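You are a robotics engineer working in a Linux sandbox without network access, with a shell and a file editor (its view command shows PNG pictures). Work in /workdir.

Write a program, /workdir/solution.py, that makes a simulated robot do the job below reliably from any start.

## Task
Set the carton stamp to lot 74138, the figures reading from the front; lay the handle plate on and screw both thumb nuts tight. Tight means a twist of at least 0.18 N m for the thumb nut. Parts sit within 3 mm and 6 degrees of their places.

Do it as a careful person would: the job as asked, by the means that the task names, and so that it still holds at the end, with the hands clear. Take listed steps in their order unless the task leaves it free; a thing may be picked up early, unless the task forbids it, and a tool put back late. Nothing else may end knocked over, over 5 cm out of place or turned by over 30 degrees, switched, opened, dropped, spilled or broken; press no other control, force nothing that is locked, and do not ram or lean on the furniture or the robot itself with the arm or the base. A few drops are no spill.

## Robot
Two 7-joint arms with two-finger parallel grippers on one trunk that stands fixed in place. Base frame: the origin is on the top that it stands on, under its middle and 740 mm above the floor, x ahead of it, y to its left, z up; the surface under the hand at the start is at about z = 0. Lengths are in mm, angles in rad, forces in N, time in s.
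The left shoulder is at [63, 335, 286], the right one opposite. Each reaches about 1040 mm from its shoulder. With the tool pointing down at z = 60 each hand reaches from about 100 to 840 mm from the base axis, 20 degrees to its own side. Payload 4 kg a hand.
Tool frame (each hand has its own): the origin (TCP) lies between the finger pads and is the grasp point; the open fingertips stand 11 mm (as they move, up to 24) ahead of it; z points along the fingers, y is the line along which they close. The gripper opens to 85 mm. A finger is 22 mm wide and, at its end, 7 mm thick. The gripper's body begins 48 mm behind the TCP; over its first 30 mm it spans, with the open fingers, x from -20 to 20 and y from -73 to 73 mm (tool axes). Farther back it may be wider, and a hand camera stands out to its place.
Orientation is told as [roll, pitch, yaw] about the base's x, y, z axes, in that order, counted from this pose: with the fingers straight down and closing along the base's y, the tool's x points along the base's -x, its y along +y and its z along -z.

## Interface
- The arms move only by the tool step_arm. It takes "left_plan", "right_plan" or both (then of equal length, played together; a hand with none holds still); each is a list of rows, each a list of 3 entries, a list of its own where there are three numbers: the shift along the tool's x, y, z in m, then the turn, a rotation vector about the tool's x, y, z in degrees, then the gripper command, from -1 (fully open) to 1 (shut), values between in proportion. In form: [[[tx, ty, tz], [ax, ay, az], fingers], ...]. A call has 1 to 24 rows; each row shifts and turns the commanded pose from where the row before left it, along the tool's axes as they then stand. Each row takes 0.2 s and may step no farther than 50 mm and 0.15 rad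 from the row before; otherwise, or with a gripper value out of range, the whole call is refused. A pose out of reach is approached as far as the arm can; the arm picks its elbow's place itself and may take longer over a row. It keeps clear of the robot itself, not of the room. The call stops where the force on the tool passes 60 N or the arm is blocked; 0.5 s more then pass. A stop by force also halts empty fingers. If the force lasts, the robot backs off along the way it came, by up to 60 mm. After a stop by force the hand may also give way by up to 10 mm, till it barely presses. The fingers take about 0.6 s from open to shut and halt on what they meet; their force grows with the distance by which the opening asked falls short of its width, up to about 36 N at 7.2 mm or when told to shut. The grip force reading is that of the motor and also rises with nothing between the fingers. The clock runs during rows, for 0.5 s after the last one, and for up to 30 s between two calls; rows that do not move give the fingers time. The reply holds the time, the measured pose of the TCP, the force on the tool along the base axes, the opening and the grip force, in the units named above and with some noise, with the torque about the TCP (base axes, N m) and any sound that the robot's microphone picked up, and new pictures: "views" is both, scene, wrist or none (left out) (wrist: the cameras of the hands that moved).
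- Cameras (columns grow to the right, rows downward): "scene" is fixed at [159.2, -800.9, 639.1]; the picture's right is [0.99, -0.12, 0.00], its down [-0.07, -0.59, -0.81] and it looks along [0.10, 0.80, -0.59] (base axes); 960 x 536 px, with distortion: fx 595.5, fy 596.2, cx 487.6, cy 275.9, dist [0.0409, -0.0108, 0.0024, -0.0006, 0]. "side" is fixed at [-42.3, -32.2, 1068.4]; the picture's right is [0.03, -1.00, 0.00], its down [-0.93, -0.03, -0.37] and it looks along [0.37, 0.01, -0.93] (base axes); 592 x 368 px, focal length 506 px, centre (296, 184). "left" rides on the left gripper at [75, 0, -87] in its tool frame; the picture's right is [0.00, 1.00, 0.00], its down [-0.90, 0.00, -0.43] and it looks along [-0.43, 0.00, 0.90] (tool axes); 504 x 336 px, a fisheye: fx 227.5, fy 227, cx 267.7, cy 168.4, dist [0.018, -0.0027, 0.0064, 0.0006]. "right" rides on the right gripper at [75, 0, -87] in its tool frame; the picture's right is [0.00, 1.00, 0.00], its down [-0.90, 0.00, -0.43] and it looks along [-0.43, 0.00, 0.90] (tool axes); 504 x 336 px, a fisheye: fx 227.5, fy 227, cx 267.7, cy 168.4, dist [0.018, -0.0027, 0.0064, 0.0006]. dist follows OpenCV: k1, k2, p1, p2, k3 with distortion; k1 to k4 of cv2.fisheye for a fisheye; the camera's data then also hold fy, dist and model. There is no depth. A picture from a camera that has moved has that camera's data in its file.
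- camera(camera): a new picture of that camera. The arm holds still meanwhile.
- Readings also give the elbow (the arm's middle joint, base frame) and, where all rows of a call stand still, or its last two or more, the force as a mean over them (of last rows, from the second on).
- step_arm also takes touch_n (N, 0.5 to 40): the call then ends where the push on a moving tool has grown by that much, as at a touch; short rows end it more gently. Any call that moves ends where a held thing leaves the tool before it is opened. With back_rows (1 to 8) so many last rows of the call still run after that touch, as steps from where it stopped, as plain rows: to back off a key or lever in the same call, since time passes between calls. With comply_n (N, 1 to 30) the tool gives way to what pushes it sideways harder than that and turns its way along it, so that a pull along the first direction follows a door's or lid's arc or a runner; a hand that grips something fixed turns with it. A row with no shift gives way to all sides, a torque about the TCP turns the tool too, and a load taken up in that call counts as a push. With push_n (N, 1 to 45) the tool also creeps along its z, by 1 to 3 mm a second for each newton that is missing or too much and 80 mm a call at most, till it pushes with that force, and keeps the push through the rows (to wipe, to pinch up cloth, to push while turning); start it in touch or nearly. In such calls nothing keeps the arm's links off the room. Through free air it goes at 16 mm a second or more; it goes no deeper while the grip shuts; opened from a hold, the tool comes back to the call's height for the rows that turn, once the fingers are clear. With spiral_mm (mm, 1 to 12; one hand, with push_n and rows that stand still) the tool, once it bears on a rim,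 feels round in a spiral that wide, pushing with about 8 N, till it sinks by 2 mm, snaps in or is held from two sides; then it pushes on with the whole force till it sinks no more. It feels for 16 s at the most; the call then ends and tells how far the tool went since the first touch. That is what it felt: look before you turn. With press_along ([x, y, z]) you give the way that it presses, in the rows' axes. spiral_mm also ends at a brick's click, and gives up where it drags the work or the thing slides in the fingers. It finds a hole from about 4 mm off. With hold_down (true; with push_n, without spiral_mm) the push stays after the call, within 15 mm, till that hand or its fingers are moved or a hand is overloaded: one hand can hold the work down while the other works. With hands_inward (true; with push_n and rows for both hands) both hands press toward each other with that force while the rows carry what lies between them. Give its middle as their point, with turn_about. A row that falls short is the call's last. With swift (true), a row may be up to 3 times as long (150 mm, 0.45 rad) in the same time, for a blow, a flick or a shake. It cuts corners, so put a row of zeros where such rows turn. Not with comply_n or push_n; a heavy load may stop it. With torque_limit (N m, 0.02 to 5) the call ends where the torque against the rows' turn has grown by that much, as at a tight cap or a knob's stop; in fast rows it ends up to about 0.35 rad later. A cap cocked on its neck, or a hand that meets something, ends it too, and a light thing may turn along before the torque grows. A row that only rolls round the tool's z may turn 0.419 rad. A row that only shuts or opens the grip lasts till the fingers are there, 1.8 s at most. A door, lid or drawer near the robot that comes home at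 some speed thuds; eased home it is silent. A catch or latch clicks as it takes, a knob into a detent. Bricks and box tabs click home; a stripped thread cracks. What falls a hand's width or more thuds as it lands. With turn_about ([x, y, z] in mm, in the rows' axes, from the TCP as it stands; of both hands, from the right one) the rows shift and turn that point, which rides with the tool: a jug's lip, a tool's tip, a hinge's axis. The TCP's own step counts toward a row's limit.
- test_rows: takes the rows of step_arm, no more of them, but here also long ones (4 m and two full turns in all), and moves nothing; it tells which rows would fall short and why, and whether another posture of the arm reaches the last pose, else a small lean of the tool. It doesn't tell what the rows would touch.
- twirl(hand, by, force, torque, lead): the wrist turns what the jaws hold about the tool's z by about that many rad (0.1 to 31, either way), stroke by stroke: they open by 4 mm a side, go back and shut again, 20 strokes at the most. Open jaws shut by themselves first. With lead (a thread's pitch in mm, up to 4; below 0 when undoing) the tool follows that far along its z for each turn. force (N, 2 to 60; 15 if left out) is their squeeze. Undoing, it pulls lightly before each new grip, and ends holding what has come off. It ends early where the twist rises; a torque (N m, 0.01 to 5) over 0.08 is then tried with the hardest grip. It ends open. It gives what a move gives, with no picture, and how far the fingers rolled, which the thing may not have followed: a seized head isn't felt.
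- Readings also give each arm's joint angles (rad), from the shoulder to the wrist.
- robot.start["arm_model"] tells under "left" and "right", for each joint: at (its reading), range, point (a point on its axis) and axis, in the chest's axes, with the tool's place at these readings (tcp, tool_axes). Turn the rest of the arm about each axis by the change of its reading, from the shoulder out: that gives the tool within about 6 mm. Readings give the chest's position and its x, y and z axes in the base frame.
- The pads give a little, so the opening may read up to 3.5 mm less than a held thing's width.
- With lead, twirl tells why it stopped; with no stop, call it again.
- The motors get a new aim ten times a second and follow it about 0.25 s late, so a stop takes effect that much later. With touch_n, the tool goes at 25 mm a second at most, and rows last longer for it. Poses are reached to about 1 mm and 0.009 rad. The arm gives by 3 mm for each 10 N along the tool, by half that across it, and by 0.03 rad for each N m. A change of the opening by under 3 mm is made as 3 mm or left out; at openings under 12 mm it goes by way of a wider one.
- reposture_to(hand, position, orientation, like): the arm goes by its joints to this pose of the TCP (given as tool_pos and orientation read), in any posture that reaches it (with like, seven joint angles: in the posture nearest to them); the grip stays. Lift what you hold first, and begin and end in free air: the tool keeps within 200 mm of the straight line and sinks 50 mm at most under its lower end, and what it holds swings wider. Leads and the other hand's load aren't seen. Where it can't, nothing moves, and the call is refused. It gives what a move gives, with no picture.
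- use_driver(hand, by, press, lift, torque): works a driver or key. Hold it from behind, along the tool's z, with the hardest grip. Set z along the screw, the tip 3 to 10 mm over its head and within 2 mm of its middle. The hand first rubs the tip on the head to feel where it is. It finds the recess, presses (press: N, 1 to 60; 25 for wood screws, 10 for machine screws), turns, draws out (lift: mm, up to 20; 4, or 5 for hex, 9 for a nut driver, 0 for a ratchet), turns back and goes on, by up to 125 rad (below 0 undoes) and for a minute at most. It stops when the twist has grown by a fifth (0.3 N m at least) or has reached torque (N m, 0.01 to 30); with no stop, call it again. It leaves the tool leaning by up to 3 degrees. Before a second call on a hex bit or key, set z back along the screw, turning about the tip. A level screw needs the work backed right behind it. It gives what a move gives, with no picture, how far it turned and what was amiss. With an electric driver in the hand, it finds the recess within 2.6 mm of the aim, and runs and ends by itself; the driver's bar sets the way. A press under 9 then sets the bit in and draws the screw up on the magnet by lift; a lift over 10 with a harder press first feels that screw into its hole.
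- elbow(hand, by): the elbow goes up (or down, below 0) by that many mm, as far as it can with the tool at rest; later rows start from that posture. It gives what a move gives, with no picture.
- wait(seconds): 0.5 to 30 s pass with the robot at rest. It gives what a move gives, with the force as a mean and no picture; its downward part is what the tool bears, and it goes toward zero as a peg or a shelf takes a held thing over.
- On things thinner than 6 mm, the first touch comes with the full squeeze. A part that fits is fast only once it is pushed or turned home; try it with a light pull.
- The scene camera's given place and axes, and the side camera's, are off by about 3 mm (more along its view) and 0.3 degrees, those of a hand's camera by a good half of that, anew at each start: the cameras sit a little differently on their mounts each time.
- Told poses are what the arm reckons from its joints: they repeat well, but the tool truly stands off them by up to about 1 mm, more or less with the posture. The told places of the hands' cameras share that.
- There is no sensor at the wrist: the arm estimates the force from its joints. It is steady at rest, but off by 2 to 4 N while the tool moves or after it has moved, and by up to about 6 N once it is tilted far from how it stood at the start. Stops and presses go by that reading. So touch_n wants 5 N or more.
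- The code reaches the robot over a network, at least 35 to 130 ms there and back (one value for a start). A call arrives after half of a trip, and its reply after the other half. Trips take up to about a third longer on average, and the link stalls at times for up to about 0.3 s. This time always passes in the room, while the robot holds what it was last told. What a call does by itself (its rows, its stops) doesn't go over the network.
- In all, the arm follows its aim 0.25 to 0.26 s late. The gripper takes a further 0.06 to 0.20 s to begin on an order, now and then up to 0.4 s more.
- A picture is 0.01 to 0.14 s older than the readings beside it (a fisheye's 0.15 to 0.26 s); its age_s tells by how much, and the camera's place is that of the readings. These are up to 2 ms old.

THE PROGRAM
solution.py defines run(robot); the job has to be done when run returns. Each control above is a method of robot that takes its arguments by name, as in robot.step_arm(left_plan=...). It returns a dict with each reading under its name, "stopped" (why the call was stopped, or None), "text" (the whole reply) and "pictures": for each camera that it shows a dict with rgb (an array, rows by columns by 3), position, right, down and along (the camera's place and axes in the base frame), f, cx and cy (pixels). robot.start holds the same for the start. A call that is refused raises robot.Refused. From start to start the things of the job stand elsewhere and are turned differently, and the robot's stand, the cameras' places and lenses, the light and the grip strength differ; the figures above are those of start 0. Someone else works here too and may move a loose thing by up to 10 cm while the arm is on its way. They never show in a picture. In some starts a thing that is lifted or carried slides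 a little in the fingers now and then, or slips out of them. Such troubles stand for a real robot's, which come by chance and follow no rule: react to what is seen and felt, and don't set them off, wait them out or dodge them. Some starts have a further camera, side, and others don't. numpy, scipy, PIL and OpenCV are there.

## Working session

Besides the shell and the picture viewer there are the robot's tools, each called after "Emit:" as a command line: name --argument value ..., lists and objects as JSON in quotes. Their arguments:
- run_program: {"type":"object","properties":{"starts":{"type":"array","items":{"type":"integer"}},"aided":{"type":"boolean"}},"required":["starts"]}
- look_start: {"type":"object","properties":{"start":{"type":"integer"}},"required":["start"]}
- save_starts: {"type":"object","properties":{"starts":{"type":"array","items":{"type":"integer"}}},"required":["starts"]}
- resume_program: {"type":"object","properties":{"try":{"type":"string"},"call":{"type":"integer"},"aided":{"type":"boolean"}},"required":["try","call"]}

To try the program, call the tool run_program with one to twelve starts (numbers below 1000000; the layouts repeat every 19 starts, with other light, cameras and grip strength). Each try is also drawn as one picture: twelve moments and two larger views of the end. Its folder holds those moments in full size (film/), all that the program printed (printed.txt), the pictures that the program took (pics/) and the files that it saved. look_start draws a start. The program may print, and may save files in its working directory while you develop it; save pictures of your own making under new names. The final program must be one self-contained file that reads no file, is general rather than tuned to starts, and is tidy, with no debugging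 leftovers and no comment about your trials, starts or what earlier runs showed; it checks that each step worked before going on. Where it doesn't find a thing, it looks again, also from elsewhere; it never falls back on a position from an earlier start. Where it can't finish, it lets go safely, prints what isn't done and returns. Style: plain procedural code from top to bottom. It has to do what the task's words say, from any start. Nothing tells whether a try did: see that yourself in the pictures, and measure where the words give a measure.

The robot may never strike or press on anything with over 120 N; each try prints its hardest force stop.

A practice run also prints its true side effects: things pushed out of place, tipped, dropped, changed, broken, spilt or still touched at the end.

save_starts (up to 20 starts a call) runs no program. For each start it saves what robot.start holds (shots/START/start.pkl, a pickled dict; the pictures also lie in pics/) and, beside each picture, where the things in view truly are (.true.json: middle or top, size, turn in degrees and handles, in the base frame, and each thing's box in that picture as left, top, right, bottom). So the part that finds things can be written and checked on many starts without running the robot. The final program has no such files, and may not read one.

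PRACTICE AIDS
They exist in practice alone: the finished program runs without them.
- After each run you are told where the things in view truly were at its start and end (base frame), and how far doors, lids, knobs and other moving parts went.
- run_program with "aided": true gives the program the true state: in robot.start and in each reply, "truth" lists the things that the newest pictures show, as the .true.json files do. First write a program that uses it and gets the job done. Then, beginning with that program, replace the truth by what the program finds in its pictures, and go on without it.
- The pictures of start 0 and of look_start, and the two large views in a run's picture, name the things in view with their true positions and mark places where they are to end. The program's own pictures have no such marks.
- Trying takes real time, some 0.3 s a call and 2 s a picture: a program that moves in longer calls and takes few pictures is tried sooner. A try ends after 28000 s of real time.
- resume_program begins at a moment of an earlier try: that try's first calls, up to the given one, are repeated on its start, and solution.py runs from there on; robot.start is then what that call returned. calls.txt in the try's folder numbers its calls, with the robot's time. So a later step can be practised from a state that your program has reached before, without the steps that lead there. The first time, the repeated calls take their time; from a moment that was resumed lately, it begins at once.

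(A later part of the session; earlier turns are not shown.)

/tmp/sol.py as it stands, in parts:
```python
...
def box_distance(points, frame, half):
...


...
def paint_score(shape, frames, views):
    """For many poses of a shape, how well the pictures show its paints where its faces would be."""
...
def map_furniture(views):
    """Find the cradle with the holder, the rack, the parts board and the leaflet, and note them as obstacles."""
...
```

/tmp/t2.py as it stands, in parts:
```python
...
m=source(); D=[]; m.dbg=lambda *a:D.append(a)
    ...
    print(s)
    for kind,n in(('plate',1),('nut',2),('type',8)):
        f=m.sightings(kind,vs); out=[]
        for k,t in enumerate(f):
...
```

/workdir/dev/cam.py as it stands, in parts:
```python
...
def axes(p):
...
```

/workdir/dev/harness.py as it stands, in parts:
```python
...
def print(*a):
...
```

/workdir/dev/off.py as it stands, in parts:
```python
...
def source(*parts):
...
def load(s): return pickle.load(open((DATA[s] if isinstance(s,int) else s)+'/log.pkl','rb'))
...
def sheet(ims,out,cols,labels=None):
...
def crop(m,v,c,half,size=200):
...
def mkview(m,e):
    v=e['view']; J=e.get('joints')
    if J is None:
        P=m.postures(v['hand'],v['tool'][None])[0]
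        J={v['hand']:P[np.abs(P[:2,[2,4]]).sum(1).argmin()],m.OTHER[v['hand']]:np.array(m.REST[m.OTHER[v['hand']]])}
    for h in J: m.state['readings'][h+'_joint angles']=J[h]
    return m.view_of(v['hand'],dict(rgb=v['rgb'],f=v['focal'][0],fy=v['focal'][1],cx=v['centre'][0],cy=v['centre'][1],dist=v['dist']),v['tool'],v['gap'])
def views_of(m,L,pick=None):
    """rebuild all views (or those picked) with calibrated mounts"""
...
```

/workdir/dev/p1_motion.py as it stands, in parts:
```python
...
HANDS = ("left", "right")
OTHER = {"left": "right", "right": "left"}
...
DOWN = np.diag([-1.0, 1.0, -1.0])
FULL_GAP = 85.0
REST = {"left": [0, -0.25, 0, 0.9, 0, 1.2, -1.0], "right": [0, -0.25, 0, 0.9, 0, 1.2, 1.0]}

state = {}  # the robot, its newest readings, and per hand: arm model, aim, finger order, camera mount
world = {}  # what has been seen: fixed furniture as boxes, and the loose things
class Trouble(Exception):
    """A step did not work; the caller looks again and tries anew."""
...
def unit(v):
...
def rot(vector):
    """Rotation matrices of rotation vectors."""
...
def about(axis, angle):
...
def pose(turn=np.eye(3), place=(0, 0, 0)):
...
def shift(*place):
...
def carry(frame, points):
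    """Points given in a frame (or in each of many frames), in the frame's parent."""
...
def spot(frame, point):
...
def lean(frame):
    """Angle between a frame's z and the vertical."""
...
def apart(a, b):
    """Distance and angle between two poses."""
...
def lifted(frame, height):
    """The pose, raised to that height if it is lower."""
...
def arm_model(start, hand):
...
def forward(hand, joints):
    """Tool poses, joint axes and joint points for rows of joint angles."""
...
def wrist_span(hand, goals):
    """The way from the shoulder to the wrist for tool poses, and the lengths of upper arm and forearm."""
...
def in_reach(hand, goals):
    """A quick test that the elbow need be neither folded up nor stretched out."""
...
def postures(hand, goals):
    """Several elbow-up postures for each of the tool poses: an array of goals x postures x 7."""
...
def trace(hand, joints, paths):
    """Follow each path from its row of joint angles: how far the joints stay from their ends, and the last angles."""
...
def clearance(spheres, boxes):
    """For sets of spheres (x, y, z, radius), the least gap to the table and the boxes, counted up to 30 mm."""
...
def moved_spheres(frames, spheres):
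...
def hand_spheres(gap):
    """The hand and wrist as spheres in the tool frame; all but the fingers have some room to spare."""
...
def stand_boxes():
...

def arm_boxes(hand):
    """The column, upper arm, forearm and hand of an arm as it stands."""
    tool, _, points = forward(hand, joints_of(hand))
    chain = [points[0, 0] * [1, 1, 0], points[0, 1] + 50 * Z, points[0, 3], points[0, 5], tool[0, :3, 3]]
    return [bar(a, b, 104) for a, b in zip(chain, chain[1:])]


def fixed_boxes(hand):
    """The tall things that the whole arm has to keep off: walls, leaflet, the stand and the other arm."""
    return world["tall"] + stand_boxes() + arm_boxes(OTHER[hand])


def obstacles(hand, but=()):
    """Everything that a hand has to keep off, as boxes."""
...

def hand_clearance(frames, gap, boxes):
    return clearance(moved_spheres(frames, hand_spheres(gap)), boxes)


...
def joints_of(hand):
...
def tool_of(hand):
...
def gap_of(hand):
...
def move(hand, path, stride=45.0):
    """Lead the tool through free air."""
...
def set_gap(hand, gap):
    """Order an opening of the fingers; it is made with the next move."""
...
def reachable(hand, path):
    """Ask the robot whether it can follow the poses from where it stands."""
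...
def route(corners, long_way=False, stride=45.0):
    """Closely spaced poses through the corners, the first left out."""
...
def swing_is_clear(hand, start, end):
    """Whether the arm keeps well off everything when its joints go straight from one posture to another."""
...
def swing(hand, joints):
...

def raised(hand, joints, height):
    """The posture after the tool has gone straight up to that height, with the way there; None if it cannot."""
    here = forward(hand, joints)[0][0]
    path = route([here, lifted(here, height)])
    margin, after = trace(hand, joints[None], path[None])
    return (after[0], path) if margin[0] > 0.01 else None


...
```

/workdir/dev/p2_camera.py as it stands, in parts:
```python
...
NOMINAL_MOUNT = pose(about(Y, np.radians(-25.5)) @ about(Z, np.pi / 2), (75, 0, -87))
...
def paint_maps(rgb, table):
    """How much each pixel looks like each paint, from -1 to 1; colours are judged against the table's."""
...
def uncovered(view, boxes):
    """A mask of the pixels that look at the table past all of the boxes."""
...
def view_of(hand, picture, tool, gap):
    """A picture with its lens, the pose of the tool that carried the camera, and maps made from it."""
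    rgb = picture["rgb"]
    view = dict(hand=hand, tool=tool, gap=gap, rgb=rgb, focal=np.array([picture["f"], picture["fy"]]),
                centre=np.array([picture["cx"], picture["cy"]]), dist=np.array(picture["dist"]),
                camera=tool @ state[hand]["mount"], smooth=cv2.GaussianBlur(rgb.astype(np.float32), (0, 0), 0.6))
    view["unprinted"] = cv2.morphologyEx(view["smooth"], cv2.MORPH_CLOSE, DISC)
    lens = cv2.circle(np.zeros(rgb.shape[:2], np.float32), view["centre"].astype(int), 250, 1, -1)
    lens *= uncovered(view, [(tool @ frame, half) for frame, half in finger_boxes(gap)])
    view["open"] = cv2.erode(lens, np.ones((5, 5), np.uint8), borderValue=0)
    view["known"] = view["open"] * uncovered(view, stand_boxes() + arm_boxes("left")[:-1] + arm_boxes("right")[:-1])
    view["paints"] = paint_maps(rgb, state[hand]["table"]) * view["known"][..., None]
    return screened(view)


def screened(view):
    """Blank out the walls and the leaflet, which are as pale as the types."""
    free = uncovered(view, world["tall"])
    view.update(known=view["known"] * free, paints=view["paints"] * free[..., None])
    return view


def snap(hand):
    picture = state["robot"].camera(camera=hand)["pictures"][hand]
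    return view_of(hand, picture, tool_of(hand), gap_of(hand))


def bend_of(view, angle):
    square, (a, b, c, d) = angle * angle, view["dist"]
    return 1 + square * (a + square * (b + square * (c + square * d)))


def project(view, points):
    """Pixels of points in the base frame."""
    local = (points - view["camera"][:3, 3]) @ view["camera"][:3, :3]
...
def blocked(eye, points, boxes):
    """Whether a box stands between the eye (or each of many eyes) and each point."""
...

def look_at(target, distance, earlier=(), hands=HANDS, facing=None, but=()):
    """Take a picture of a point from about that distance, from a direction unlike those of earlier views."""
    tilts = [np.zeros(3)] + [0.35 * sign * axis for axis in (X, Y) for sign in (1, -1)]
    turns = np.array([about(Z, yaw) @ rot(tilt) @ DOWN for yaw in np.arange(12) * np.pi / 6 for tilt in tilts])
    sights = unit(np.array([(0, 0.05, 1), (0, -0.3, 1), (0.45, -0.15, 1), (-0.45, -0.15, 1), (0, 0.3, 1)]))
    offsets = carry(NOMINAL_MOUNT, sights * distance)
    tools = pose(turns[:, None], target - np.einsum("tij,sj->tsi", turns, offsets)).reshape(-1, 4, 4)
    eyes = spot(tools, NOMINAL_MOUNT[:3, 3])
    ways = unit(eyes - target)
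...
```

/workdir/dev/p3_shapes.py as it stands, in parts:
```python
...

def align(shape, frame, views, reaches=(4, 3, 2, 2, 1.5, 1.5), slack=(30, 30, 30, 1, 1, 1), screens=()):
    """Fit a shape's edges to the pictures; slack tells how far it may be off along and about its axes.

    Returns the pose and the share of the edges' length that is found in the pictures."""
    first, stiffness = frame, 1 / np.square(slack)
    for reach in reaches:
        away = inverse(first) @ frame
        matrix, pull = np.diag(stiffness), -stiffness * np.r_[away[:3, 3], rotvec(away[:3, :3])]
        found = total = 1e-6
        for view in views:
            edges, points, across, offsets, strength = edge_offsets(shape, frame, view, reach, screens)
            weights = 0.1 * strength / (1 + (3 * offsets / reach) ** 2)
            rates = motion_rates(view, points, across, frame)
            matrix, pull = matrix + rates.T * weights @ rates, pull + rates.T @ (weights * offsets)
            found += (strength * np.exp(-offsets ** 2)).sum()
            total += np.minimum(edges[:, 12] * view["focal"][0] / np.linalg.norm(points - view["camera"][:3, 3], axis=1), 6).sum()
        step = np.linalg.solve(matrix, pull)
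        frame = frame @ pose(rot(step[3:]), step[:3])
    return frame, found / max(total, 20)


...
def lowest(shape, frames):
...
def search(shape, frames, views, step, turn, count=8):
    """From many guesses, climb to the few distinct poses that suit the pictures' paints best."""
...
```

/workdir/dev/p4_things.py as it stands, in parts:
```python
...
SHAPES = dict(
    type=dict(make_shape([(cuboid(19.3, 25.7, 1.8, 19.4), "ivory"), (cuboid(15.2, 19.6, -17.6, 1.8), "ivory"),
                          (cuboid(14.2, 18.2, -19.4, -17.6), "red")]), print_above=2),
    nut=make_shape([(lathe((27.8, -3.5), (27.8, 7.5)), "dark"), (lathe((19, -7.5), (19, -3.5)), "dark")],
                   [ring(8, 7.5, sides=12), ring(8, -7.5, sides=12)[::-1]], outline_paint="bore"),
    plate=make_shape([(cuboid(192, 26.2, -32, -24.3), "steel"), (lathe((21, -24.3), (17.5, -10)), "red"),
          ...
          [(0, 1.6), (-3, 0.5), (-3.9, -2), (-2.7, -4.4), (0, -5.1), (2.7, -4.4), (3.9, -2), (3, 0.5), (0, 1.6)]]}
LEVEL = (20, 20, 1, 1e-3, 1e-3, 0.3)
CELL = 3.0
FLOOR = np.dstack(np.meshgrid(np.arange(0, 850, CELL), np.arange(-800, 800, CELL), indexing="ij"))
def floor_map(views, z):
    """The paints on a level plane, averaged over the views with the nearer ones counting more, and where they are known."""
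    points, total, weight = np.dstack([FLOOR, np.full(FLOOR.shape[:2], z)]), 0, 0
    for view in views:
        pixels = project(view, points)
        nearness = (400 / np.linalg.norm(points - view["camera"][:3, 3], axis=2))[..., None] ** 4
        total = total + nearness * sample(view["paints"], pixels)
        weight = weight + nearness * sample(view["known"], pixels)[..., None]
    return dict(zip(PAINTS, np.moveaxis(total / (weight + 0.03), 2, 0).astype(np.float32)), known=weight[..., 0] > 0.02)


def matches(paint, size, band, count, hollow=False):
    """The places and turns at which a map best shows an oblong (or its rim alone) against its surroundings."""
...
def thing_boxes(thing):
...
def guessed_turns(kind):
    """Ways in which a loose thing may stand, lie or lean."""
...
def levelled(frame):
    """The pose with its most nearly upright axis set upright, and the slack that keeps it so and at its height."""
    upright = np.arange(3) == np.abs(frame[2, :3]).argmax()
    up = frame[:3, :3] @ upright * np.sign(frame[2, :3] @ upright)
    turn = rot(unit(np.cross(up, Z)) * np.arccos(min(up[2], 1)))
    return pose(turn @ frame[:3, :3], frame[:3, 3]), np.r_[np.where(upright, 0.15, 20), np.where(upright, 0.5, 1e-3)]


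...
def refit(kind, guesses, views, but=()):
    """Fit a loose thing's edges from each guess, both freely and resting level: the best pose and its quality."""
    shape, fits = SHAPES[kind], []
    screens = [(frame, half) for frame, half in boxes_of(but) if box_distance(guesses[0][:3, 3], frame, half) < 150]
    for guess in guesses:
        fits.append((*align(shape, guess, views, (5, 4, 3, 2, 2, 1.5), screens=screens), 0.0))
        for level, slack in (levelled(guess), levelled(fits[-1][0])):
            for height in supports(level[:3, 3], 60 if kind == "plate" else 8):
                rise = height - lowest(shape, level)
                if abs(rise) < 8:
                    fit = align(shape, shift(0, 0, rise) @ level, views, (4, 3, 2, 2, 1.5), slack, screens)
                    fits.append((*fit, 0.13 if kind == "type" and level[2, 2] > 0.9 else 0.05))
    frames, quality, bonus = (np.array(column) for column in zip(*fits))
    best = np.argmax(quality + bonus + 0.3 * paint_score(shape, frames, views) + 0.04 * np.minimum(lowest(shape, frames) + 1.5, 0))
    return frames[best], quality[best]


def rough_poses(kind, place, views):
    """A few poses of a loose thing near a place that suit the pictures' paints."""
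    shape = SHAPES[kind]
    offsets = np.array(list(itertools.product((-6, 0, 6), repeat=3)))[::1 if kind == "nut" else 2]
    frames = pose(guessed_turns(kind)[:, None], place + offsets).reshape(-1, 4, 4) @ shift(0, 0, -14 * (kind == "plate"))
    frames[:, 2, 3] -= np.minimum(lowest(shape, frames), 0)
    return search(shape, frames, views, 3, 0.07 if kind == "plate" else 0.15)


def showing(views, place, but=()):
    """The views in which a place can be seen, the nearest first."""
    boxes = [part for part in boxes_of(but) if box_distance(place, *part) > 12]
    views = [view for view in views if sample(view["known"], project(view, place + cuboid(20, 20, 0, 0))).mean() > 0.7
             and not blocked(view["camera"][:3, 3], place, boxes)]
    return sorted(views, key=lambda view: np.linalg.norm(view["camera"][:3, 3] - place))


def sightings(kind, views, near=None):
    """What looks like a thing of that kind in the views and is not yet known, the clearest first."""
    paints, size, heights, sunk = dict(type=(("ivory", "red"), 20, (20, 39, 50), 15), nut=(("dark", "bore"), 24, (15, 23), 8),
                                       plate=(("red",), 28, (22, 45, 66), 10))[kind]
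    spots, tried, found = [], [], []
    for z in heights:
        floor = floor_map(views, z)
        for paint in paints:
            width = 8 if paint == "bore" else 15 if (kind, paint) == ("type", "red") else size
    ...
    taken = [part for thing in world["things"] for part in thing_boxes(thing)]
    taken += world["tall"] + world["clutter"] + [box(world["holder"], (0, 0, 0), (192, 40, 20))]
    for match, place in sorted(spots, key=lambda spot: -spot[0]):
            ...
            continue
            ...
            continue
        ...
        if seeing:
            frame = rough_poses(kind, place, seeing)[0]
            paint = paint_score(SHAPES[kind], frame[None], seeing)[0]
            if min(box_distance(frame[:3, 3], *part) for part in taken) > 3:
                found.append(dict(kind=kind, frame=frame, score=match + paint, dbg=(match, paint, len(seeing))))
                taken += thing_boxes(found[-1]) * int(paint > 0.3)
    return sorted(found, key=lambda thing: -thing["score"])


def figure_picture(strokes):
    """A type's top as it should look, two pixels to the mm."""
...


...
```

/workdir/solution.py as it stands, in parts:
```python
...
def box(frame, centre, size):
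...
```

```bash
cd /workdir && cp -r dev dev_old1 && python3 - <<'E'
s=open('dev/p1_motion.py').read()
def rep(a,b,cnt=1):
    global s
    assert s.count(a)>=1,a
    s=s.replace(a,b)
rep('''def arm_boxes(hand):
    """The column, upper arm, forearm and hand of an arm as it stands."""
    tool, _, points = forward(hand, joints_of(hand))
''','''def arm_boxes(hand, joints=None):
    """The column, upper arm, forearm and hand of an arm, as it stands or in a given posture."""
    tool, _, points = forward(hand, joints_of(hand) if joints is None else joints)
''')
rep('''    """The tall things that the whole arm has to keep off: walls, leaflet, the stand and the other arm."""
    return world["tall"] + stand_boxes() + arm_boxes(OTHER[hand])
''','''    """The tall things that the whole arm has to keep off: walls, leaflet, the stand and the other arm.

    An arm leaves its rest only after the other one has gone to rest."""
    return world["tall"] + stand_boxes() + arm_boxes(OTHER[hand], REST[OTHER[hand]] if resting(hand) else None)
''')
rep('''def hand_clearance(frames, gap, boxes):
    return clearance(moved_spheres(frames, hand_spheres(gap)), boxes)
''','''def hand_clearance(frames, gap, boxes, load=NO_LOAD):
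    return clearance(moved_spheres(frames, np.vstack([hand_spheres(gap), load])), boxes)
''')
rep('''FULL_GAP = 85.0
''','''FULL_GAP = 85.0
NO_LOAD = np.zeros((0, 4))
''')
a=s.index('def raised(')
s=s[:a]+'''def bowed(hand, path):
    """The path, pushed outward where the wrist would pass too near the arm's own column."""
    span = wrist_span(hand, path)[0] * [1, 1, 0]
    radius = np.linalg.norm(span, axis=1)
    push = np.maximum(np.minimum(np.linspace(radius[0], radius[-1], len(path)), 300) - radius, 0)
    return pose(place=unit(span) * push[:, None]) @ path


def keeps_clear(hand, way):
    """Whether the hand and its load keep off everything on a way, or come no nearer than at its ends."""
    gap = max(gap_of(hand), (1 - state[hand]["grip"]) * FULL_GAP / 2)
    gaps = hand_clearance(way, gap, obstacles(hand), state[hand]["load"])
    return gaps.min() > min(12.0, gaps[0] - 1, gaps[-1] - 1)


def retreats(hand, joints):
    """Postures in the free air that the arm can take from a posture, each with the way there."""
    here, found = forward(hand, joints)[0][0], []
    for height, share in ((170, 0), (260, 0), (260, 0.5), (330, 1)):
        top = lifted(here, height)
        inward = (state[hand]["arm"]["points"][0] * [0, 0.3, 0] + 340 * X - top[:3, 3]) * [share, share, 0]
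        way = np.concatenate([[here], route([here, top, shift(*inward) @ top])])
        margin, after = trace(hand, joints[None], way[None])
        if not found and here[2, 3] > 600:
            return [(joints, way[:1])]
        if margin[0] > 0.01 and keeps_clear(hand, way):
            found.append((after[0], way[1:]))
    return found


def repose(hand, joints):
    """Take another posture by way of the free air above the table."""
    pairs = list(itertools.product(retreats(hand, joints_of(hand)), retreats(hand, joints)))
    for detour, ((start, way), (end, _)) in itertools.product((False, True), pairs):
        stops = [start] + [np.r_[0, 0.1, 0, 1.45, 0, 1.3, (start[6] + end[6]) / 2]] * detour + [end]
        if all(swing_is_clear(hand, a, b) for a, b in zip(stops, stops[1:])):
            if apart(way[0], way[-1])[0] > 1:
                move(hand, way)
            if all(swing(hand, stop) for stop in stops[1:]):
                return
            break
    raise Trouble(f"the {hand} arm finds no way to another posture")


def resting(hand):
    return np.abs(joints_of(hand) - REST[hand])[:6].max() < 0.25


def rest(hand):
    """Fold an idle arm up high, out of the other one's way."""
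    if not resting(hand):
        repose(hand, np.r_[REST[hand][:6], np.clip(joints_of(hand)[6], -2, 2)])


def way_to(hand, path):
    """A clear way to the first pose of a path, after which the arm can follow the path; None if there is none."""
    here = state[hand]["aim"]
    for long_way, height in itertools.product((False, True), (0, 110, 160, 230, 320)):
        up, over = lifted(here, height), lifted(path[0], height)
        across = bowed(hand, np.concatenate([[up], route([up, over], long_way)]))
        way = np.concatenate([[here], route([here, up]), across[1:], route([over, path[0]])])
        way = way[np.r_[True, np.hypot(*apart(way[:-1], way[1:])) > 1e-3]]
        whole = np.concatenate([way, route(path)])
        if keeps_clear(hand, way) and trace(hand, joints_of(hand)[None], whole[None])[0][0] > 0.03 and reachable(hand, whole):
            return way[min(1, len(way) - 1):]
    return None


def go(hand, path, joints):
    """Bring the empty hand to the first pose of a path, in a posture from which the whole path can be followed."""
    way = None if resting(hand) else way_to(hand, path)
    if way is None:
        repose(hand, joints)
        way = way_to(hand, path)
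    if way is None:
        raise Trouble(f"the {hand} arm cannot follow its path")
    move(hand, way)


def best_path(hand, paths, costs):
    """Of equally long paths, the cheapest that the arm can follow: its cost, its index and a posture to begin in."""
    joints = postures(hand, paths[:, 0])
    count = joints.shape[1]
    margin = trace(hand, joints.reshape(-1, 7), np.repeat(paths, count, 0))[0].reshape(-1, count)
    effort = np.abs(joints - joints_of(hand))[..., [0, 2, 4, 6]].max(2) * 0.3 + 0.1 * np.abs(joints[..., [2, 4]]).sum(2)
    total = np.where(margin > 0.05, np.asarray(costs)[:, None] + effort + 4 * np.maximum(0.25 - margin, 0), np.inf)
    index, variant = np.unravel_index(total.argmin(), total.shape)
    return total[index, variant] + 1.5 * resting(hand), index, joints[index, variant]


def begin(robot):
    state.update(robot=robot, readings=robot.start)
    world.update(tall=[], low=[], clutter=[], things=[], views=[])
    for hand in HANDS:
        state[hand] = dict(arm=arm_model(robot.start, hand), aim=tool_of(hand), grip=-1.0, load=NO_LOAD, mount=NOMINAL_MOUNT)


'''
open('dev/p1_motion.py','w').write(s)

s=open('dev/p2_camera.py').read()
rep('''    view["paints"] = paint_maps(rgb, state[hand]["table"]) * view["known"][..., None]
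    return screened(view)


def screened(view):
    """Blank out the walls and the leaflet, which are as pale as the types."""
    free = uncovered(view, world["tall"])
    view.update(known=view["known"] * free, paints=view["paints"] * free[..., None])
    return view


def snap(hand):
    picture = state["robot"].camera(camera=hand)["pictures"][hand]
    return view_of(hand, picture, tool_of(hand), gap_of(hand))
''','''    return view


def painted(view):
    """Add the paint maps to a view, without the walls and the leaflet, which are as pale as the types."""
    view["known"] = view["known"] * uncovered(view, world["tall"])
    view["paints"] = paint_maps(view["rgb"], state[view["hand"]]["table"]) * view["known"][..., None]
    return view


def snap(hand):
    """A view from a hand's camera, once the arm has come to rest."""
    state["readings"] = state["robot"].wait(seconds=0.5)
    return view_of(hand, state["robot"].camera(camera=hand)["pictures"][hand], tool_of(hand), gap_of(hand))
''')
a=s.index('def look_at(')
s=s[:a]+'''def look_at(target, distance, earlier=(), facing=None, but=()):
    """A view of a point from about that distance, from a direction unlike those of earlier views."""
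    tilts = [np.zeros(3)] + [0.35 * sign * axis for axis in (X, Y) for sign in (1, -1)]
    turns = np.array([about(Z, yaw) @ rot(tilt) @ DOWN for yaw in np.arange(12) * np.pi / 6 for tilt in tilts])
    sights = unit(np.array([(0, 0.05, 1), (0, -0.3, 1), (0.45, -0.15, 1), (-0.45, -0.15, 1), (0, 0.3, 1)]))
    offsets = carry(NOMINAL_MOUNT, np.vstack([sights * distance, sights * (distance + 45)]))
    tools = pose(turns[:, None], target - np.einsum("tij,sj->tsi", turns, offsets)).reshape(-1, 4, 4)
    eyes = spot(tools, NOMINAL_MOUNT[:3, 3])
    ways = unit(eyes - target)
    costs = 1.5 * np.abs(np.arccos(ways[:, 2]) - 0.5) + 1.2 * (np.pi - lean(tools))
    if facing is not None:
        costs = 4 * np.arccos(ways @ unit(facing)) + 0.5 * (np.pi - lean(tools))
    costs += 0.03 * (np.linalg.norm(eyes - target, axis=1) - distance)
    for view in earlier:
        costs += 8 * np.maximum(0.8 - np.arccos(np.clip(ways @ unit(view["camera"][:3, 3] - target), -1, 1)), 0)
    options = []
    for hand in HANDS:
        usable = in_reach(hand, tools) & (ways[:, 2] > 0.5) & (hand_clearance(tools, FULL_GAP, obstacles(hand)) > 18)
        total = costs + 4.0 * blocked(eyes, target, obstacles(hand, but))
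        total += 0.3 * apart(tools, state[hand]["aim"])[1] * (not resting(hand))
        picks = np.flatnonzero(usable)[np.argsort(total[usable])][:40]
        if len(picks):
            cost, index, joints = best_path(hand, tools[picks, None], total[picks])
            options += [(cost, hand, tools[picks[index]], joints)] * int(np.isfinite(cost))
    for _, hand, tool, joints in sorted(options, key=lambda option: option[0]):
        try:
            rest(OTHER[hand])
            set_gap(hand, FULL_GAP)
            go(hand, tool[None], joints)
            return painted(snap(hand))
        except Trouble as trouble:
            print(trouble)
    raise Trouble("no camera can be brought to look there")


'''
open('dev/p2_camera.py','w').write(s)

s=open('dev/p3_shapes.py').read()
rep('''def align(shape, frame, views, reaches=(4, 3, 2, 2, 1.5, 1.5), slack=(30, 30, 30, 1, 1, 1), screens=()):
    """Fit a shape's edges to the pictures; slack tells how far it may be off along and about its axes.
''','''def align(shape, frame, views, reaches=(4, 3, 2, 2, 1.5, 1.5), slack=(30, 30, 30, 1, 1, 1), screens=(), axes=np.eye(3)):
    """Fit a shape's edges to the pictures; slack tells how far it may be off along and about the given axes.
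''')
rep('''    first, stiffness = frame, 1 / np.square(slack)
''','''    first, basis = frame, np.kron(np.eye(2), axes.T @ frame[:3, :3])
    stiffness = basis.T / np.square(slack) @ basis
''')
rep('''np.diag(stiffness), -stiffness * np.r_[''','''stiffness, -stiffness @ np.r_[''')
open('dev/p3_shapes.py','w').write(s)

s=open('dev/p4_things.py').read()
rep('''    """The pose with its most nearly upright axis set upright, and the slack that keeps it so and at its height."""
''','''    """The pose with its most nearly upright axis set upright."""
''')
rep('''    return pose(turn @ frame[:3, :3], frame[:3, 3]), np.r_[np.where(upright, 0.15, 20), np.where(upright, 0.5, 1e-3)]
''','''    return pose(turn @ frame[:3, :3], frame[:3, 3])
''')
rep('for level, slack in (levelled','for level in (levelled')
rep('(4, 3, 2, 2, 1.5), slack, screens)','(4, 3, 2, 2, 1.5), RESTING, screens)')
rep('LEVEL = (20, 20, 1, 1e-3, 1e-3, 0.3)\n','LEVEL, RESTING = (20, 20, 1, 1e-3, 1e-3, 0.3), (20, 20, 0.15, 1e-3, 1e-3, 0.5)\n')
rep('''    for view in views:
        screened(view)
''','''    for view in views:
        painted(view)
''')
a=s.index('def rough_poses('); b=s.index('def showing')
s=s[:a]+'''def locate(kind, place, views, but=(), spread=6):
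    """The pose of a loose thing near a place, and how well the views agree with it."""
    shape = SHAPES[kind]
    offsets = np.array(list(itertools.product(*[range(-spread, spread + 1, 6)] * 3)))[::1 if kind == "nut" else 2]
    frames = pose(guessed_turns(kind)[:, None], place + offsets).reshape(-1, 4, 4) @ shift(0, 0, -14 * (kind == "plate"))
    frames[:, 2, 3] -= np.minimum(lowest(shape, frames), 0)
    return refit(kind, search(shape, frames, views, 3, 0.07 if kind == "plate" else 0.15), views, but)


'''+s[b:]
rep('''            frame = rough_poses(kind, place, seeing)[0]
''','''            frame, quality = locate(kind, place, seeing)
''')
rep('dbg=(match, paint, len(seeing))','dbg=(match, paint, quality, len(seeing))')
rep('int(paint > 0.3)','int(quality > 0.3)')
rep('(192, 40, 20))]','(192, 40, 56))]')
open('dev/p4_things.py','w').write(s)

s=open('dev/off.py').read()
rep("    return m.view_of(v['hand'],dict(rgb=v['rgb'],f=v['focal'][0],fy=v['focal'][1],cx=v['centre'][0],cy=v['centre'][1],dist=v['dist']),v['tool'],v['gap'])","    return m.painted(m.view_of(v['hand'],dict(rgb=v['rgb'],f=v['focal'][0],fy=v['focal'][1],cx=v['centre'][0],cy=v['centre'][1],dist=v['dist']),v['tool'],v['gap']))")
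open('dev/off.py','w').write(s)
E
export OMP_NUM_THREADS=1; python3 /tmp/t2.py 0 > /tmp/o0 2>&1 & python3 /tmp/t2.py 1 > /tmp/o1 2>&1; wait; cat /tmp/o0 /tmp/o1 | tr -s ' ' | cut -c1-230; cat /tmp/t.py
```

```text
0
 plate 1 0:ok[0.74 0.39 0.45 3. ]
 nut 11 1:ok[0.65 0.76 0.46 3. ] 2:X81[ 356. -233. 32.][0.36 0.47 0.29 3. ] 3:X120[ 297. -232. 22.][0.36 0.36 0.23 3. ] 4:X506[273. 325. 9.][ 0.65 -0.02 0.32 1. ]
 type 10 7:ok[0.68 0.34 0.57 2. ] 8:X389[ 262. -231. 26.][ 0.59 -0.09 0.3 2. ] 9:X77[275. 326. 41.][ 0.4 -0.43 0.49 1. ]
 time 21
1
 plate 1 0:ok[0.77 0.67 0.72 3. ]
 nut 11 1:ok[0.59 0.92 0.76 3. ] 2:X111[ 298. -397. 15.][0.48 0.54 0.29 3. ] 3:X215[263. -66. 11.][0.48 0.05 0.76 1. ] 4:X398[229. 120. 14.][ 0.55 -0.18 0.27 1. ]
 type 11 7:ok[ 0.77 -0.13 0.33 2. ] 8:X23[336. 97. 21.][0.38 0.01 0.34 2. ] 9:X495[ 173. -379. 19.][0.33 0.03 0.25 3. ] 10:X372[ 254. -262. 27.][ 0.31 -0.62 0.19 2. ]
 time 21
11
 plate 1 0:ok[0.7 0.19 0.49 3. ]
 nut 10 1:ok[0.56 0.94 0.63 3. ] 2:X152[513. -96. 7.][0.37 0.17 0.34 1. ] 3:X318[269. 144. 14.][0.34 0.06 0.25 2. ] 4:X135[263. -80. 14.][0.33 0.05 0.32 3. ]
 type 10 7:ok[0.72 0.38 0.47 2. ] 8:X19[334. 370. 35.][0.35 0.08 0.49 1. ] 9:X396[ 254. -186. 37.][ 0.33 -0.52 0.12 3. ]
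 time 20
14
 plate 2 0:ok[0.74 0.84 0.63 3. ] 1:X682[416. 330. 16.][ 0.3 -0.55 0.06 2. ]
 nut 13 1:ok[0.69 0.76 0.61 3. ] 2:X84[ 293. -362. 16.][0.44 0.7 0.23 1. ] 3:X335[311. 30. 14.][ 0.6 -0.02 0.29 2. ] 4:X471[278. 163. 14.][ 0.43 -0.05 0.54 2. ]
 type 10 7:ok[ 0.87 -0.1 0.54 2. ] 8:X317[ 424. -281. 19.][ 0.44 -0.14 0.33 2. ] 9:X41[292. 41. 27.][ 0.4 -0.36 0.27 2. ]
 time 22
3
 plate 1 0:ok[0.77 0.56 0.62 3. ]
 nut 9 1:ok[0.65 0.77 0.47 2. ] 2:X121[ 321. -356. 9.][0.5 0.68 0.53 1. ] 3:X203[260. -61. 16.][0.47 0.15 0.65 1. ] 4:X383[228. 122. 14.][ 0.5 -0.18 0.32 1. ]
 type 8 3:X11[370. 70. 19.][0.61 0.63 0.44 2. ] 5:X12[305. 331. 19.][0.65 0.55 0.34 2. ] 6:X11[250. 157. 41.][0.72 0.47 0.49 2. ] 7:ok[0.7 0.45 0.57 2. ]
 time 20
5
 plate 1 0:ok[0.77 0.16 0.53 3. ]
 nut 12 1:X50[ 293. -330. 16.][0.39 0.58 0.19 2. ] 2:X65[ 314. -399. 16.][0.34 0.53 0.54 1. ] 3:X48[ 245. -273. 42.][0.37 0.39 0.22 3. ] 4:X49[ 293. -327. 22.][0.39 0.28 0.33 2. ]
 type 9 5:X11[316. 211. 41.][0.8 0.37 0.37 2. ] 7:ok[0.54 0.45 0.41 3. ] 8:X489[ 346. -382. 27.][0.5 0.03 0.36 3. ]
 time 21
7
 plate 1 0:ok[0.71 0.51 0.63 3. ]
 nut 14 1:ok[0.72 0.9 0.61 3. ] 2:X125[ 396. -265. 13.][0.49 0.39 0.4 3. ] 3:X94[ 386. -217. 22.][0.47 0.18 0.23 3. ] 4:X140[ 388. -329. 18.][0.38 0.08 0.37 3. ]
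 type 8 7:ok[ 0.8 -0.07 0.49 1. ]
 time 22
2
 plate 2 0:ok[0.69 0.33 0.59 3. ] 1:X609[195. 417. 16.][ 0.32 -0.54 0.11 1. ]
 nut 11 1:ok[0.41 1.02 0.61 3. ] 2:X13[ 267. -186. 22.][0.41 0.77 0.19 3. ] 3:X103[272. -78. 37.][0.48 0.19 0.23 3. ] 4:X218[216. 31. 32.][0.4 0.25 0.23 3. ]
 type 10 7:X17[205. 435. 36.][ 0.87 -0.22 0.72 1. ] 8:X31[289. 332. 27.][ 0.35 -0.06 0.32 1. ] 9:X80[195. 344. 21.][ 0.34 -0.26 0.3 1. ]
 time 21
10
 plate 1 0:ok[0.76 0.48 0.56 3. ]
 nut 14 1:X260[216. -77. 30.][0.46 1.05 0.22 1. ] 2:ok[0.68 0.8 0.69 3. ] 3:X138[ 218. -255. 39.][0.42 0.78 0.22 2. ] 4:X138[ 210. -275. 14.][0.41 0.62 0.36 2. ]
 type 8 0:X8[278. -35. 28.][0.63 0.76 0.65 2. ] 2:X10[191. 62. 37.][0.75 0.49 0.95 2. ] 3:X10[268. 11. 41.][0.81 0.42 0.82 2. ] 4:X10[192. 10. 39.][0.72 0.5 0.9 2. ]
 time 24
12
 plate 1 0:ok[0.67 0.54 0.62 3. ]
 nut 14 1:ok[0.67 1.01 0.65 3. ] 2:X535[275. 339. 14.][0.68 0. 0.49 1. ] 3:X363[299. 165. 8.][0.57 0.11 0.45 2. ] 4:X121[280. -76. 25.][0.41 0.03 0.18 3. ]
 type 8 0:X11[264. 301. 24.][0.86 0.48 0.93 1. ] 7:ok[0.75 0.36 0.42 2. ]
 time 21
15
 plate 1 0:ok[0.74 0.01 0.45 3. ]
 nut 12 0:X312[217. -70. 31.][0.56 1.27 0.26 1. ] 1:X312[217. -70. 31.][0.52 1.26 0.26 1. ] 2:ok[0.58 1.02 0.59 3. ] 3:ok[0.73 0.65 0.67 3. ]
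 type 9 7:ok[0.63 0.56 0.41 2. ] 8:X495[ 309. -523. 27.][0.62 0.24 0.35 2. ]
 time 22
4
 plate 1 0:ok[0.67 0.1 0.42 3. ]
 nut 12 1:X215[ 431. -287. 14.][0.47 0.49 0.24 1. ] 2:X593[193. 340. 8.][0.67 0.21 0.24 1. ] 3:X191[279. -73. 30.][0.48 0.34 0.22 3. ] 4:X593[274. 338. 8.][0.61 0.19 0.32 1. ]
 type 10 0:X14[263. 301. 21.][0.82 0.49 0.93 1. ] 7:ok[0.73 0.38 0.7 2. ] 8:X58[193. 342. 13.][ 0.31 -0.23 0.39 1. ] 9:X31[286. 334. 19.][ 0.3 -0.24 0.35 1. ]
 time 20
6
 plate 2 0:ok[0.73 0.16 0.46 3. ] 1:X35[ 258. -466. 47.][ 0.36 -0.13 0.21 3. ]
 nut 6 1:ok[0.54 1.06 0.64 3. ] 2:X506[277. 269. 14.][ 0.43 -0.1 0.61 2. ] 3:X454[277. 217. 14.][ 0.42 -0.18 0.53 2. ] 4:X402[273. 164. 14.][ 0.38 -0.16 0.31 2. ]
 type 10 4:X16[375. 109. 46.][0.69 0.49 0.63 2. ] 7:ok[0.65 0.44 0.49 2. ] 8:ok[ 0.83 -0.03 0.27 2. ] 9:ok[ 0.56 -0.01 0.27 2. ]
 time 21
9
 plate 1 0:ok[0.75 0.5 0.62 3. ]
 nut 11 1:ok[0.51 0.77 0.51 3. ] 2:X551[309. 341. 15.][0.64 0.19 0.33 1. ] 3:X331[468. 107. 18.][0.41 0.34 0.24 1. ] 4:X549[327. 339. 8.][0.66 0.09 0.38 1. ]
 type 10 0:X28[223. 309. 50.][0.73 0.84 0.49 1. ] 1:X11[313. 307. 21.][0.83 0.58 0.79 1. ] 7:ok[0.7 0.44 0.61 2. ] 8:X10[210. 307. 19.][0.53 0.54 0.26 2. ]
 time 19
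import sys,time; sys.path.insert(0,'dev')
from off import *
m=source(); D=[]; m.dbg=lambda *a:D.append(a)
rng=np.random.default_rng(1); R=[];ims=[];lab=[]
N=dict(seven='7',four='4',one='1',three='3',eight='8')
for s in list(DATA)[int(sys.argv[1])::2]:
    L=load(s); es=views_of(m,L); vs=[e['v'] for e in es[:5]]
    m.map_furniture(vs); W=m.world
    for t,vs in groups(es):
        kind={'f':'type','h':'plate'}.get(t['name'][0],'nut' if 'nut' in t['name'] else None)
        if not kind: print(s,'holder',W['holder'][:2,3]-t['centre'][:2],np.degrees(m.heading(W['holder'][:3,0])).round(1)); continue
        vs=[m.screened(v) for v in vs]; t0=time.time()
        F,q=m.locate(kind,np.array(t['centre'])+rng.normal(size=3)*4,vs)
        err=F[:3,3]-t['centre']; tl=np.degrees(m.lean(F)); fig=None;sc=0
        if kind=='type': fig,F=m.read_figure(F,vs); sc=D[-1][2]
        R.append((s,kind,t,F,q,sc,[m.align(m.SHAPES[kind],F,[v],(1.5,),screens=m.world['low'])[1] for v in vs],m.paint_score(m.SHAPES[kind],F[None],vs)[0]))
        dy=(np.degrees(m.heading(F[:3,0]))-t['yaw']+180)%360-180
        if np.abs(err).max()>1.9 or abs(tl-t['tilt'])>4 or (kind=='type' and ((t['tilt']==0 and (abs(dy)>2 or not fig)) or fig not in(None,N[t['name'].split()[1]]))):
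            print(s,t['name'],t['tilt'],f"{tl:.0f} dy{dy:.0f}",err,f"q{q:.2f} n{len(vs)} {time.time()-t0:.1f}s",fig,sc)
            ims+=[draw(m,m.SHAPES[kind],F,v,34,150) for v in vs];lab+=[f"{s} {t['name'][6:]}"]*len(vs)
pickle.dump((R,ims,lab),open(f'/tmp/r{sys.argv[1]}.pkl','wb'))
```

```bash
cd /workdir && python3 - <<'E'
s=open('dev/p4_things.py').read()
def rep(a,b):
    global s
    assert s.count(a)>=1,a
    s=s.replace(a,b)
a=s.index('def locate('); b=s.index('def showing')
s=s[:a]+'''def poses_near(kind, place):
    """Guesses at the pose of a loose thing near a place."""
    offsets = np.array(list(itertools.product((-7, 0, 7), repeat=3)))[::1 if kind == "nut" else 2]
    frames = pose(guessed_turns(kind)[:, None], place + offsets).reshape(-1, 4, 4) @ shift(0, 0, -14 * (kind == "plate"))
    frames[:, 2, 3] -= np.minimum(lowest(SHAPES[kind], frames), 0)
    return frames


def locate(kind, place, views, but=()):
    """The pose of a loose thing near a place, and how well the views agree with it."""
    return refit(kind, search(SHAPES[kind], poses_near(kind, place), views, 3, 0.07 if kind == "plate" else 0.15), views, but)


def middle(thing):
    """The point by which a thing is sought and looked at: the plate's knob, or else its centre."""
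    return spot(thing["frame"], (0, 0, 14 * (thing["kind"] == "plate")))


'''+s[b:]
a=s.index('def sightings('); b=s.index('def figure_picture')
s=s[:a]+'''def blobs(kind, views, near):
    """Places where the views show a patch of a kind's paint and size, with how clearly they do."""
    paints, size, heights, sunk = dict(type=(("ivory", "red"), 20, (20, 39, 50), 15), nut=(("dark", "bore"), 24, (15, 23), 8),
                                       plate=(("red",), 28, (22, 45, 66), 10))[kind]
    spots, found = [], []
    for z in heights:
        floor = floor_map(views, z)
        for paint in paints:
            width = 8 if paint == "bore" else 15 if (kind, paint) == ("type", "red") else size
            spots += [(match, frame[:3, 3] + (z - sunk) * Z) for match, frame in matches(floor[paint], (width, width), 10, 60)]
    for match, place in sorted(spots, key=lambda spot: -spot[0]):
        wanted = place[1] > -700 if near is None else np.linalg.norm((place - near)[:2]) < 150
        if match > 0.3 and wanted and all(np.linalg.norm(place - other) > 14 for _, other in found):
            found.append((match, place))
    return found[:40]


def is_taken(place):
    """Whether something that is already known stands at a place."""
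    boxes = [part for thing in world["things"] for part in thing_boxes(thing)] + world["tall"] + world["clutter"]
    return min(box_distance(place, *part) for part in boxes + [box(world["holder"], (0, 0, -12), (192, 40, 34))]) < 4


def sightings(kind, views, count, near=None):
    """So many of the likeliest places of things of a kind that are not yet known, as rough records."""
    shape, rough, found = SHAPES[kind], [], []
    for match, place in blobs(kind, views, near):
        seeing = [] if is_taken(place) else showing(views, place)[:3]
        if seeing:
            rough.append((match + 0.5 * paint_score(shape, poses_near(kind, place)[::2], seeing).max(), match, place, seeing))
    for _, match, place, seeing in sorted(rough, key=lambda entry: -entry[0]):
        if len(found) < count + 3 and all(np.linalg.norm(place - middle(thing)) > 20 for thing in found):
            frame, quality = locate(kind, place, seeing)
            paint = paint_score(shape, frame[None], seeing)[0]
            thing = dict(kind=kind, frame=frame, score=match + max(paint, 0.1) * min(quality, 0.55) * 2, dbg=(match, paint, quality, len(seeing)))
            if not is_taken(middle(thing)) and all(np.linalg.norm(middle(thing) - middle(other)) > 18 for other in found):
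                found.append(thing)
    return sorted(found, key=lambda thing: -thing["score"])[:count]


'''+s[b:]
open('dev/p4_things.py','w').write(s)
s=open('/tmp/t2.py').read()
rep("f=m.sightings(kind,vs)","f=m.sightings(kind,vs,n+1)")
rep("d>8 or","d>14 or"); rep("d<8","d<14"); rep("if d>8","if d>14")
open('/tmp/t2.py','w').write(s)
E
export OMP_NUM_THREADS=1; python3 /tmp/t2.py 0 > /tmp/o0 2>&1 & python3 /tmp/t2.py 1 > /tmp/o1 2>&1; wait; cat /tmp/o0 /tmp/o1 | tr -s ' ' | cut -c1-230 | grep -v plate
```

```text
0
 nut 3 1:ok[0.65 0.78 0.46 3. ] 2:X510[325. 339. 8.][ 0.68 -0. 0.36 1. ]
 type 9 7:ok[0.68 0.34 0.62 2. ] 8:X386[ 275. -230. 27.][ 0.59 -0.18 0.32 2. ]
 time 32
1
 nut 3 1:ok[0.59 0.92 0.76 3. ] 2:X110[ 298. -397. 15.][0.48 0.55 0.29 3. ]
 type 9 7:ok[ 0.77 -0.14 0.33 2. ] 8:X17[324. 97. 41.][ 0.36 -0.25 0.43 2. ]
 time 26
11
 nut 3 1:ok[0.56 0.96 0.62 3. ] 2:X160[519. -89. 14.][0.37 0.23 0.35 1. ]
 type 9 7:ok[0.72 0.39 0.47 2. ] 8:X393[ 234. -183. 27.][ 0.33 -0.52 0.16 3. ]
 time 25
14
 nut 3 1:ok[0.69 0.77 0.6 3. ] 2:X84[ 293. -362. 16.][0.44 0.68 0.27 1. ]
 type 9 7:ok[ 0.87 -0.09 0.53 2. ] 8:X317[ 424. -281. 19.][ 0.44 -0.13 0.34 2. ]
 time 30
3
 nut 3 1:ok[0.65 0.8 0.48 2. ] 2:X121[ 320. -355. 10.][0.5 0.71 0.55 1. ]
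 type 9 7:ok[0.74 0.54 0.35 2. ] 8:X29[241. 97. 56.][0.31 0.16 0.31 2. ]
 time 29
5
 nut 3 1:ok[0.32 1.24 0.65 3. ] 2:X65[ 314. -400. 16.][0.34 0.79 0.54 1. ]
 type 9 7:ok[0.54 0.44 0.43 3. ] 8:X486[ 344. -380. 27.][0.5 0.04 0.36 3. ]
 time 23
7
 nut 3 1:ok[0.72 0.89 0.61 3. ] 2:X125[ 396. -264. 13.][0.49 0.42 0.39 3. ]
 type 9 7:ok[0.8 0.02 0.37 1. ] 8:X360[ 294. -187. 27.][ 0.35 -0.19 0.23 3. ]
 time 25
2
 nut 3 1:ok[0.62 0.82 0.46 3. ] 2:X509[276. 331. 11.][ 0.57 -0.51 0.55 1. ]
 type 9 7:ok[ 0.87 -0.18 0.75 1. ] 8:X31[287. 335. 27.][ 0.35 -0.17 0.34 1. ]
 time 31
10
 nut 3 1:ok[0.68 0.79 0.69 3. ] 2:X261[210. -79. 15.][0.46 1.07 0.28 1. ]
 type 8 7:ok[0.67 0.44 0.49 3. ]
 time 24
12
 nut 3 1:ok[0.67 1. 0.65 3. ] 2:X535[275. 339. 14.][0.68 0.01 0.52 1. ]
 type 9 7:ok[0.65 0.55 0.35 2. ] 8:X44[241. 342. 19.][ 0.31 -0.22 0.41 1. ]
 time 23
15
 nut 3 1:ok[0.73 0.74 0.67 3. ] 2:X306[211. -78. 12.][0.56 1.24 0.39 1. ]
 type 8 7:ok[0.63 0.56 0.42 2. ]
 time 29
4
 nut 3 1:X594[266. 339. 16.][0.61 0.22 0.32 1. ] 2:X592[186. 338. 8.][0.67 0.13 0.26 1. ]
 type 9 7:ok[0.73 0.36 0.7 2. ] 8:X58[196. 334. 19.][ 0.31 -0.35 0.37 1. ]
 time 21
6
 nut 3 1:ok[0.54 1.06 0.63 3. ] 2:X506[277. 269. 14.][ 0.43 -0.1 0.61 2. ]
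 type 9 6:X16[462. 163. 19.][0.83 0.19 0.21 2. ] 7:X25[373. 99. 53.][0.37 0.29 0.42 2. ] 8:ok[ 0.56 -0.04 0.28 2. ]
 time 31
9
 nut 3 1:ok[0.51 0.8 0.52 3. ] 2:X552[307. 341. 16.][0.64 0.2 0.33 1. ]
 type 9 6:X29[217. 307. 41.][0.73 0.67 0.29 1. ] 7:ok[0.55 0.68 0.33 2. ] 8:X22[332. 324. 27.][ 0.38 -0.01 0.37 1. ]
 time 25
```

```bash
cd /workdir && cat > /tmp/t3.py <<'E'
import sys,time; sys.path.insert(0,'dev')
from off import *
m=source(); m.dbg=lambda *a:None
ims=[]
for s,p in((4,(181,-378,16)),(4,(219,-253,16)),(5,(255,-372,16))):
    L=load(s); es=views_of(m,L,lambda i,e:i<5); vs=[e['v'] for e in es[:5]]
    m.map_furniture(vs)
    print([(round(a,2),b.round()) for a,b in m.blobs('nut',vs,np.array(p)) if np.linalg.norm(b-p)<20],len(m.showing(vs,np.array(p,float))), m.is_taken(np.array(p,float)))
    for v in (vs[0],vs[3]):
        ims.append(crop(m,v,p,70,220)[0]); ims.append(crop(m,dict(v,rgb=(v['paints'][...,5]*127+128)),p,70,220)[0])
sheet(ims,'v1.png',4)
E
python3 /tmp/t3.py
```

```text
[(np.float32(0.55), array([ 183., -377.,   15.])), (np.float32(0.4), array([ 171., -377.,    7.])), (np.float32(0.34), array([ 183., -389.,    7.]))] 5 False
[(np.float32(0.35), array([ 222., -242.,    7.])), (np.float32(0.32), array([ 225., -254.,   15.])), (np.float32(0.32), array([ 210., -248.,   15.])), (np.float32(0.31), array([ 207., -266.,    7.]))] 4 False
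[(np.float32(0.46), array([ 255., -371.,   15.]))] 4 False
```

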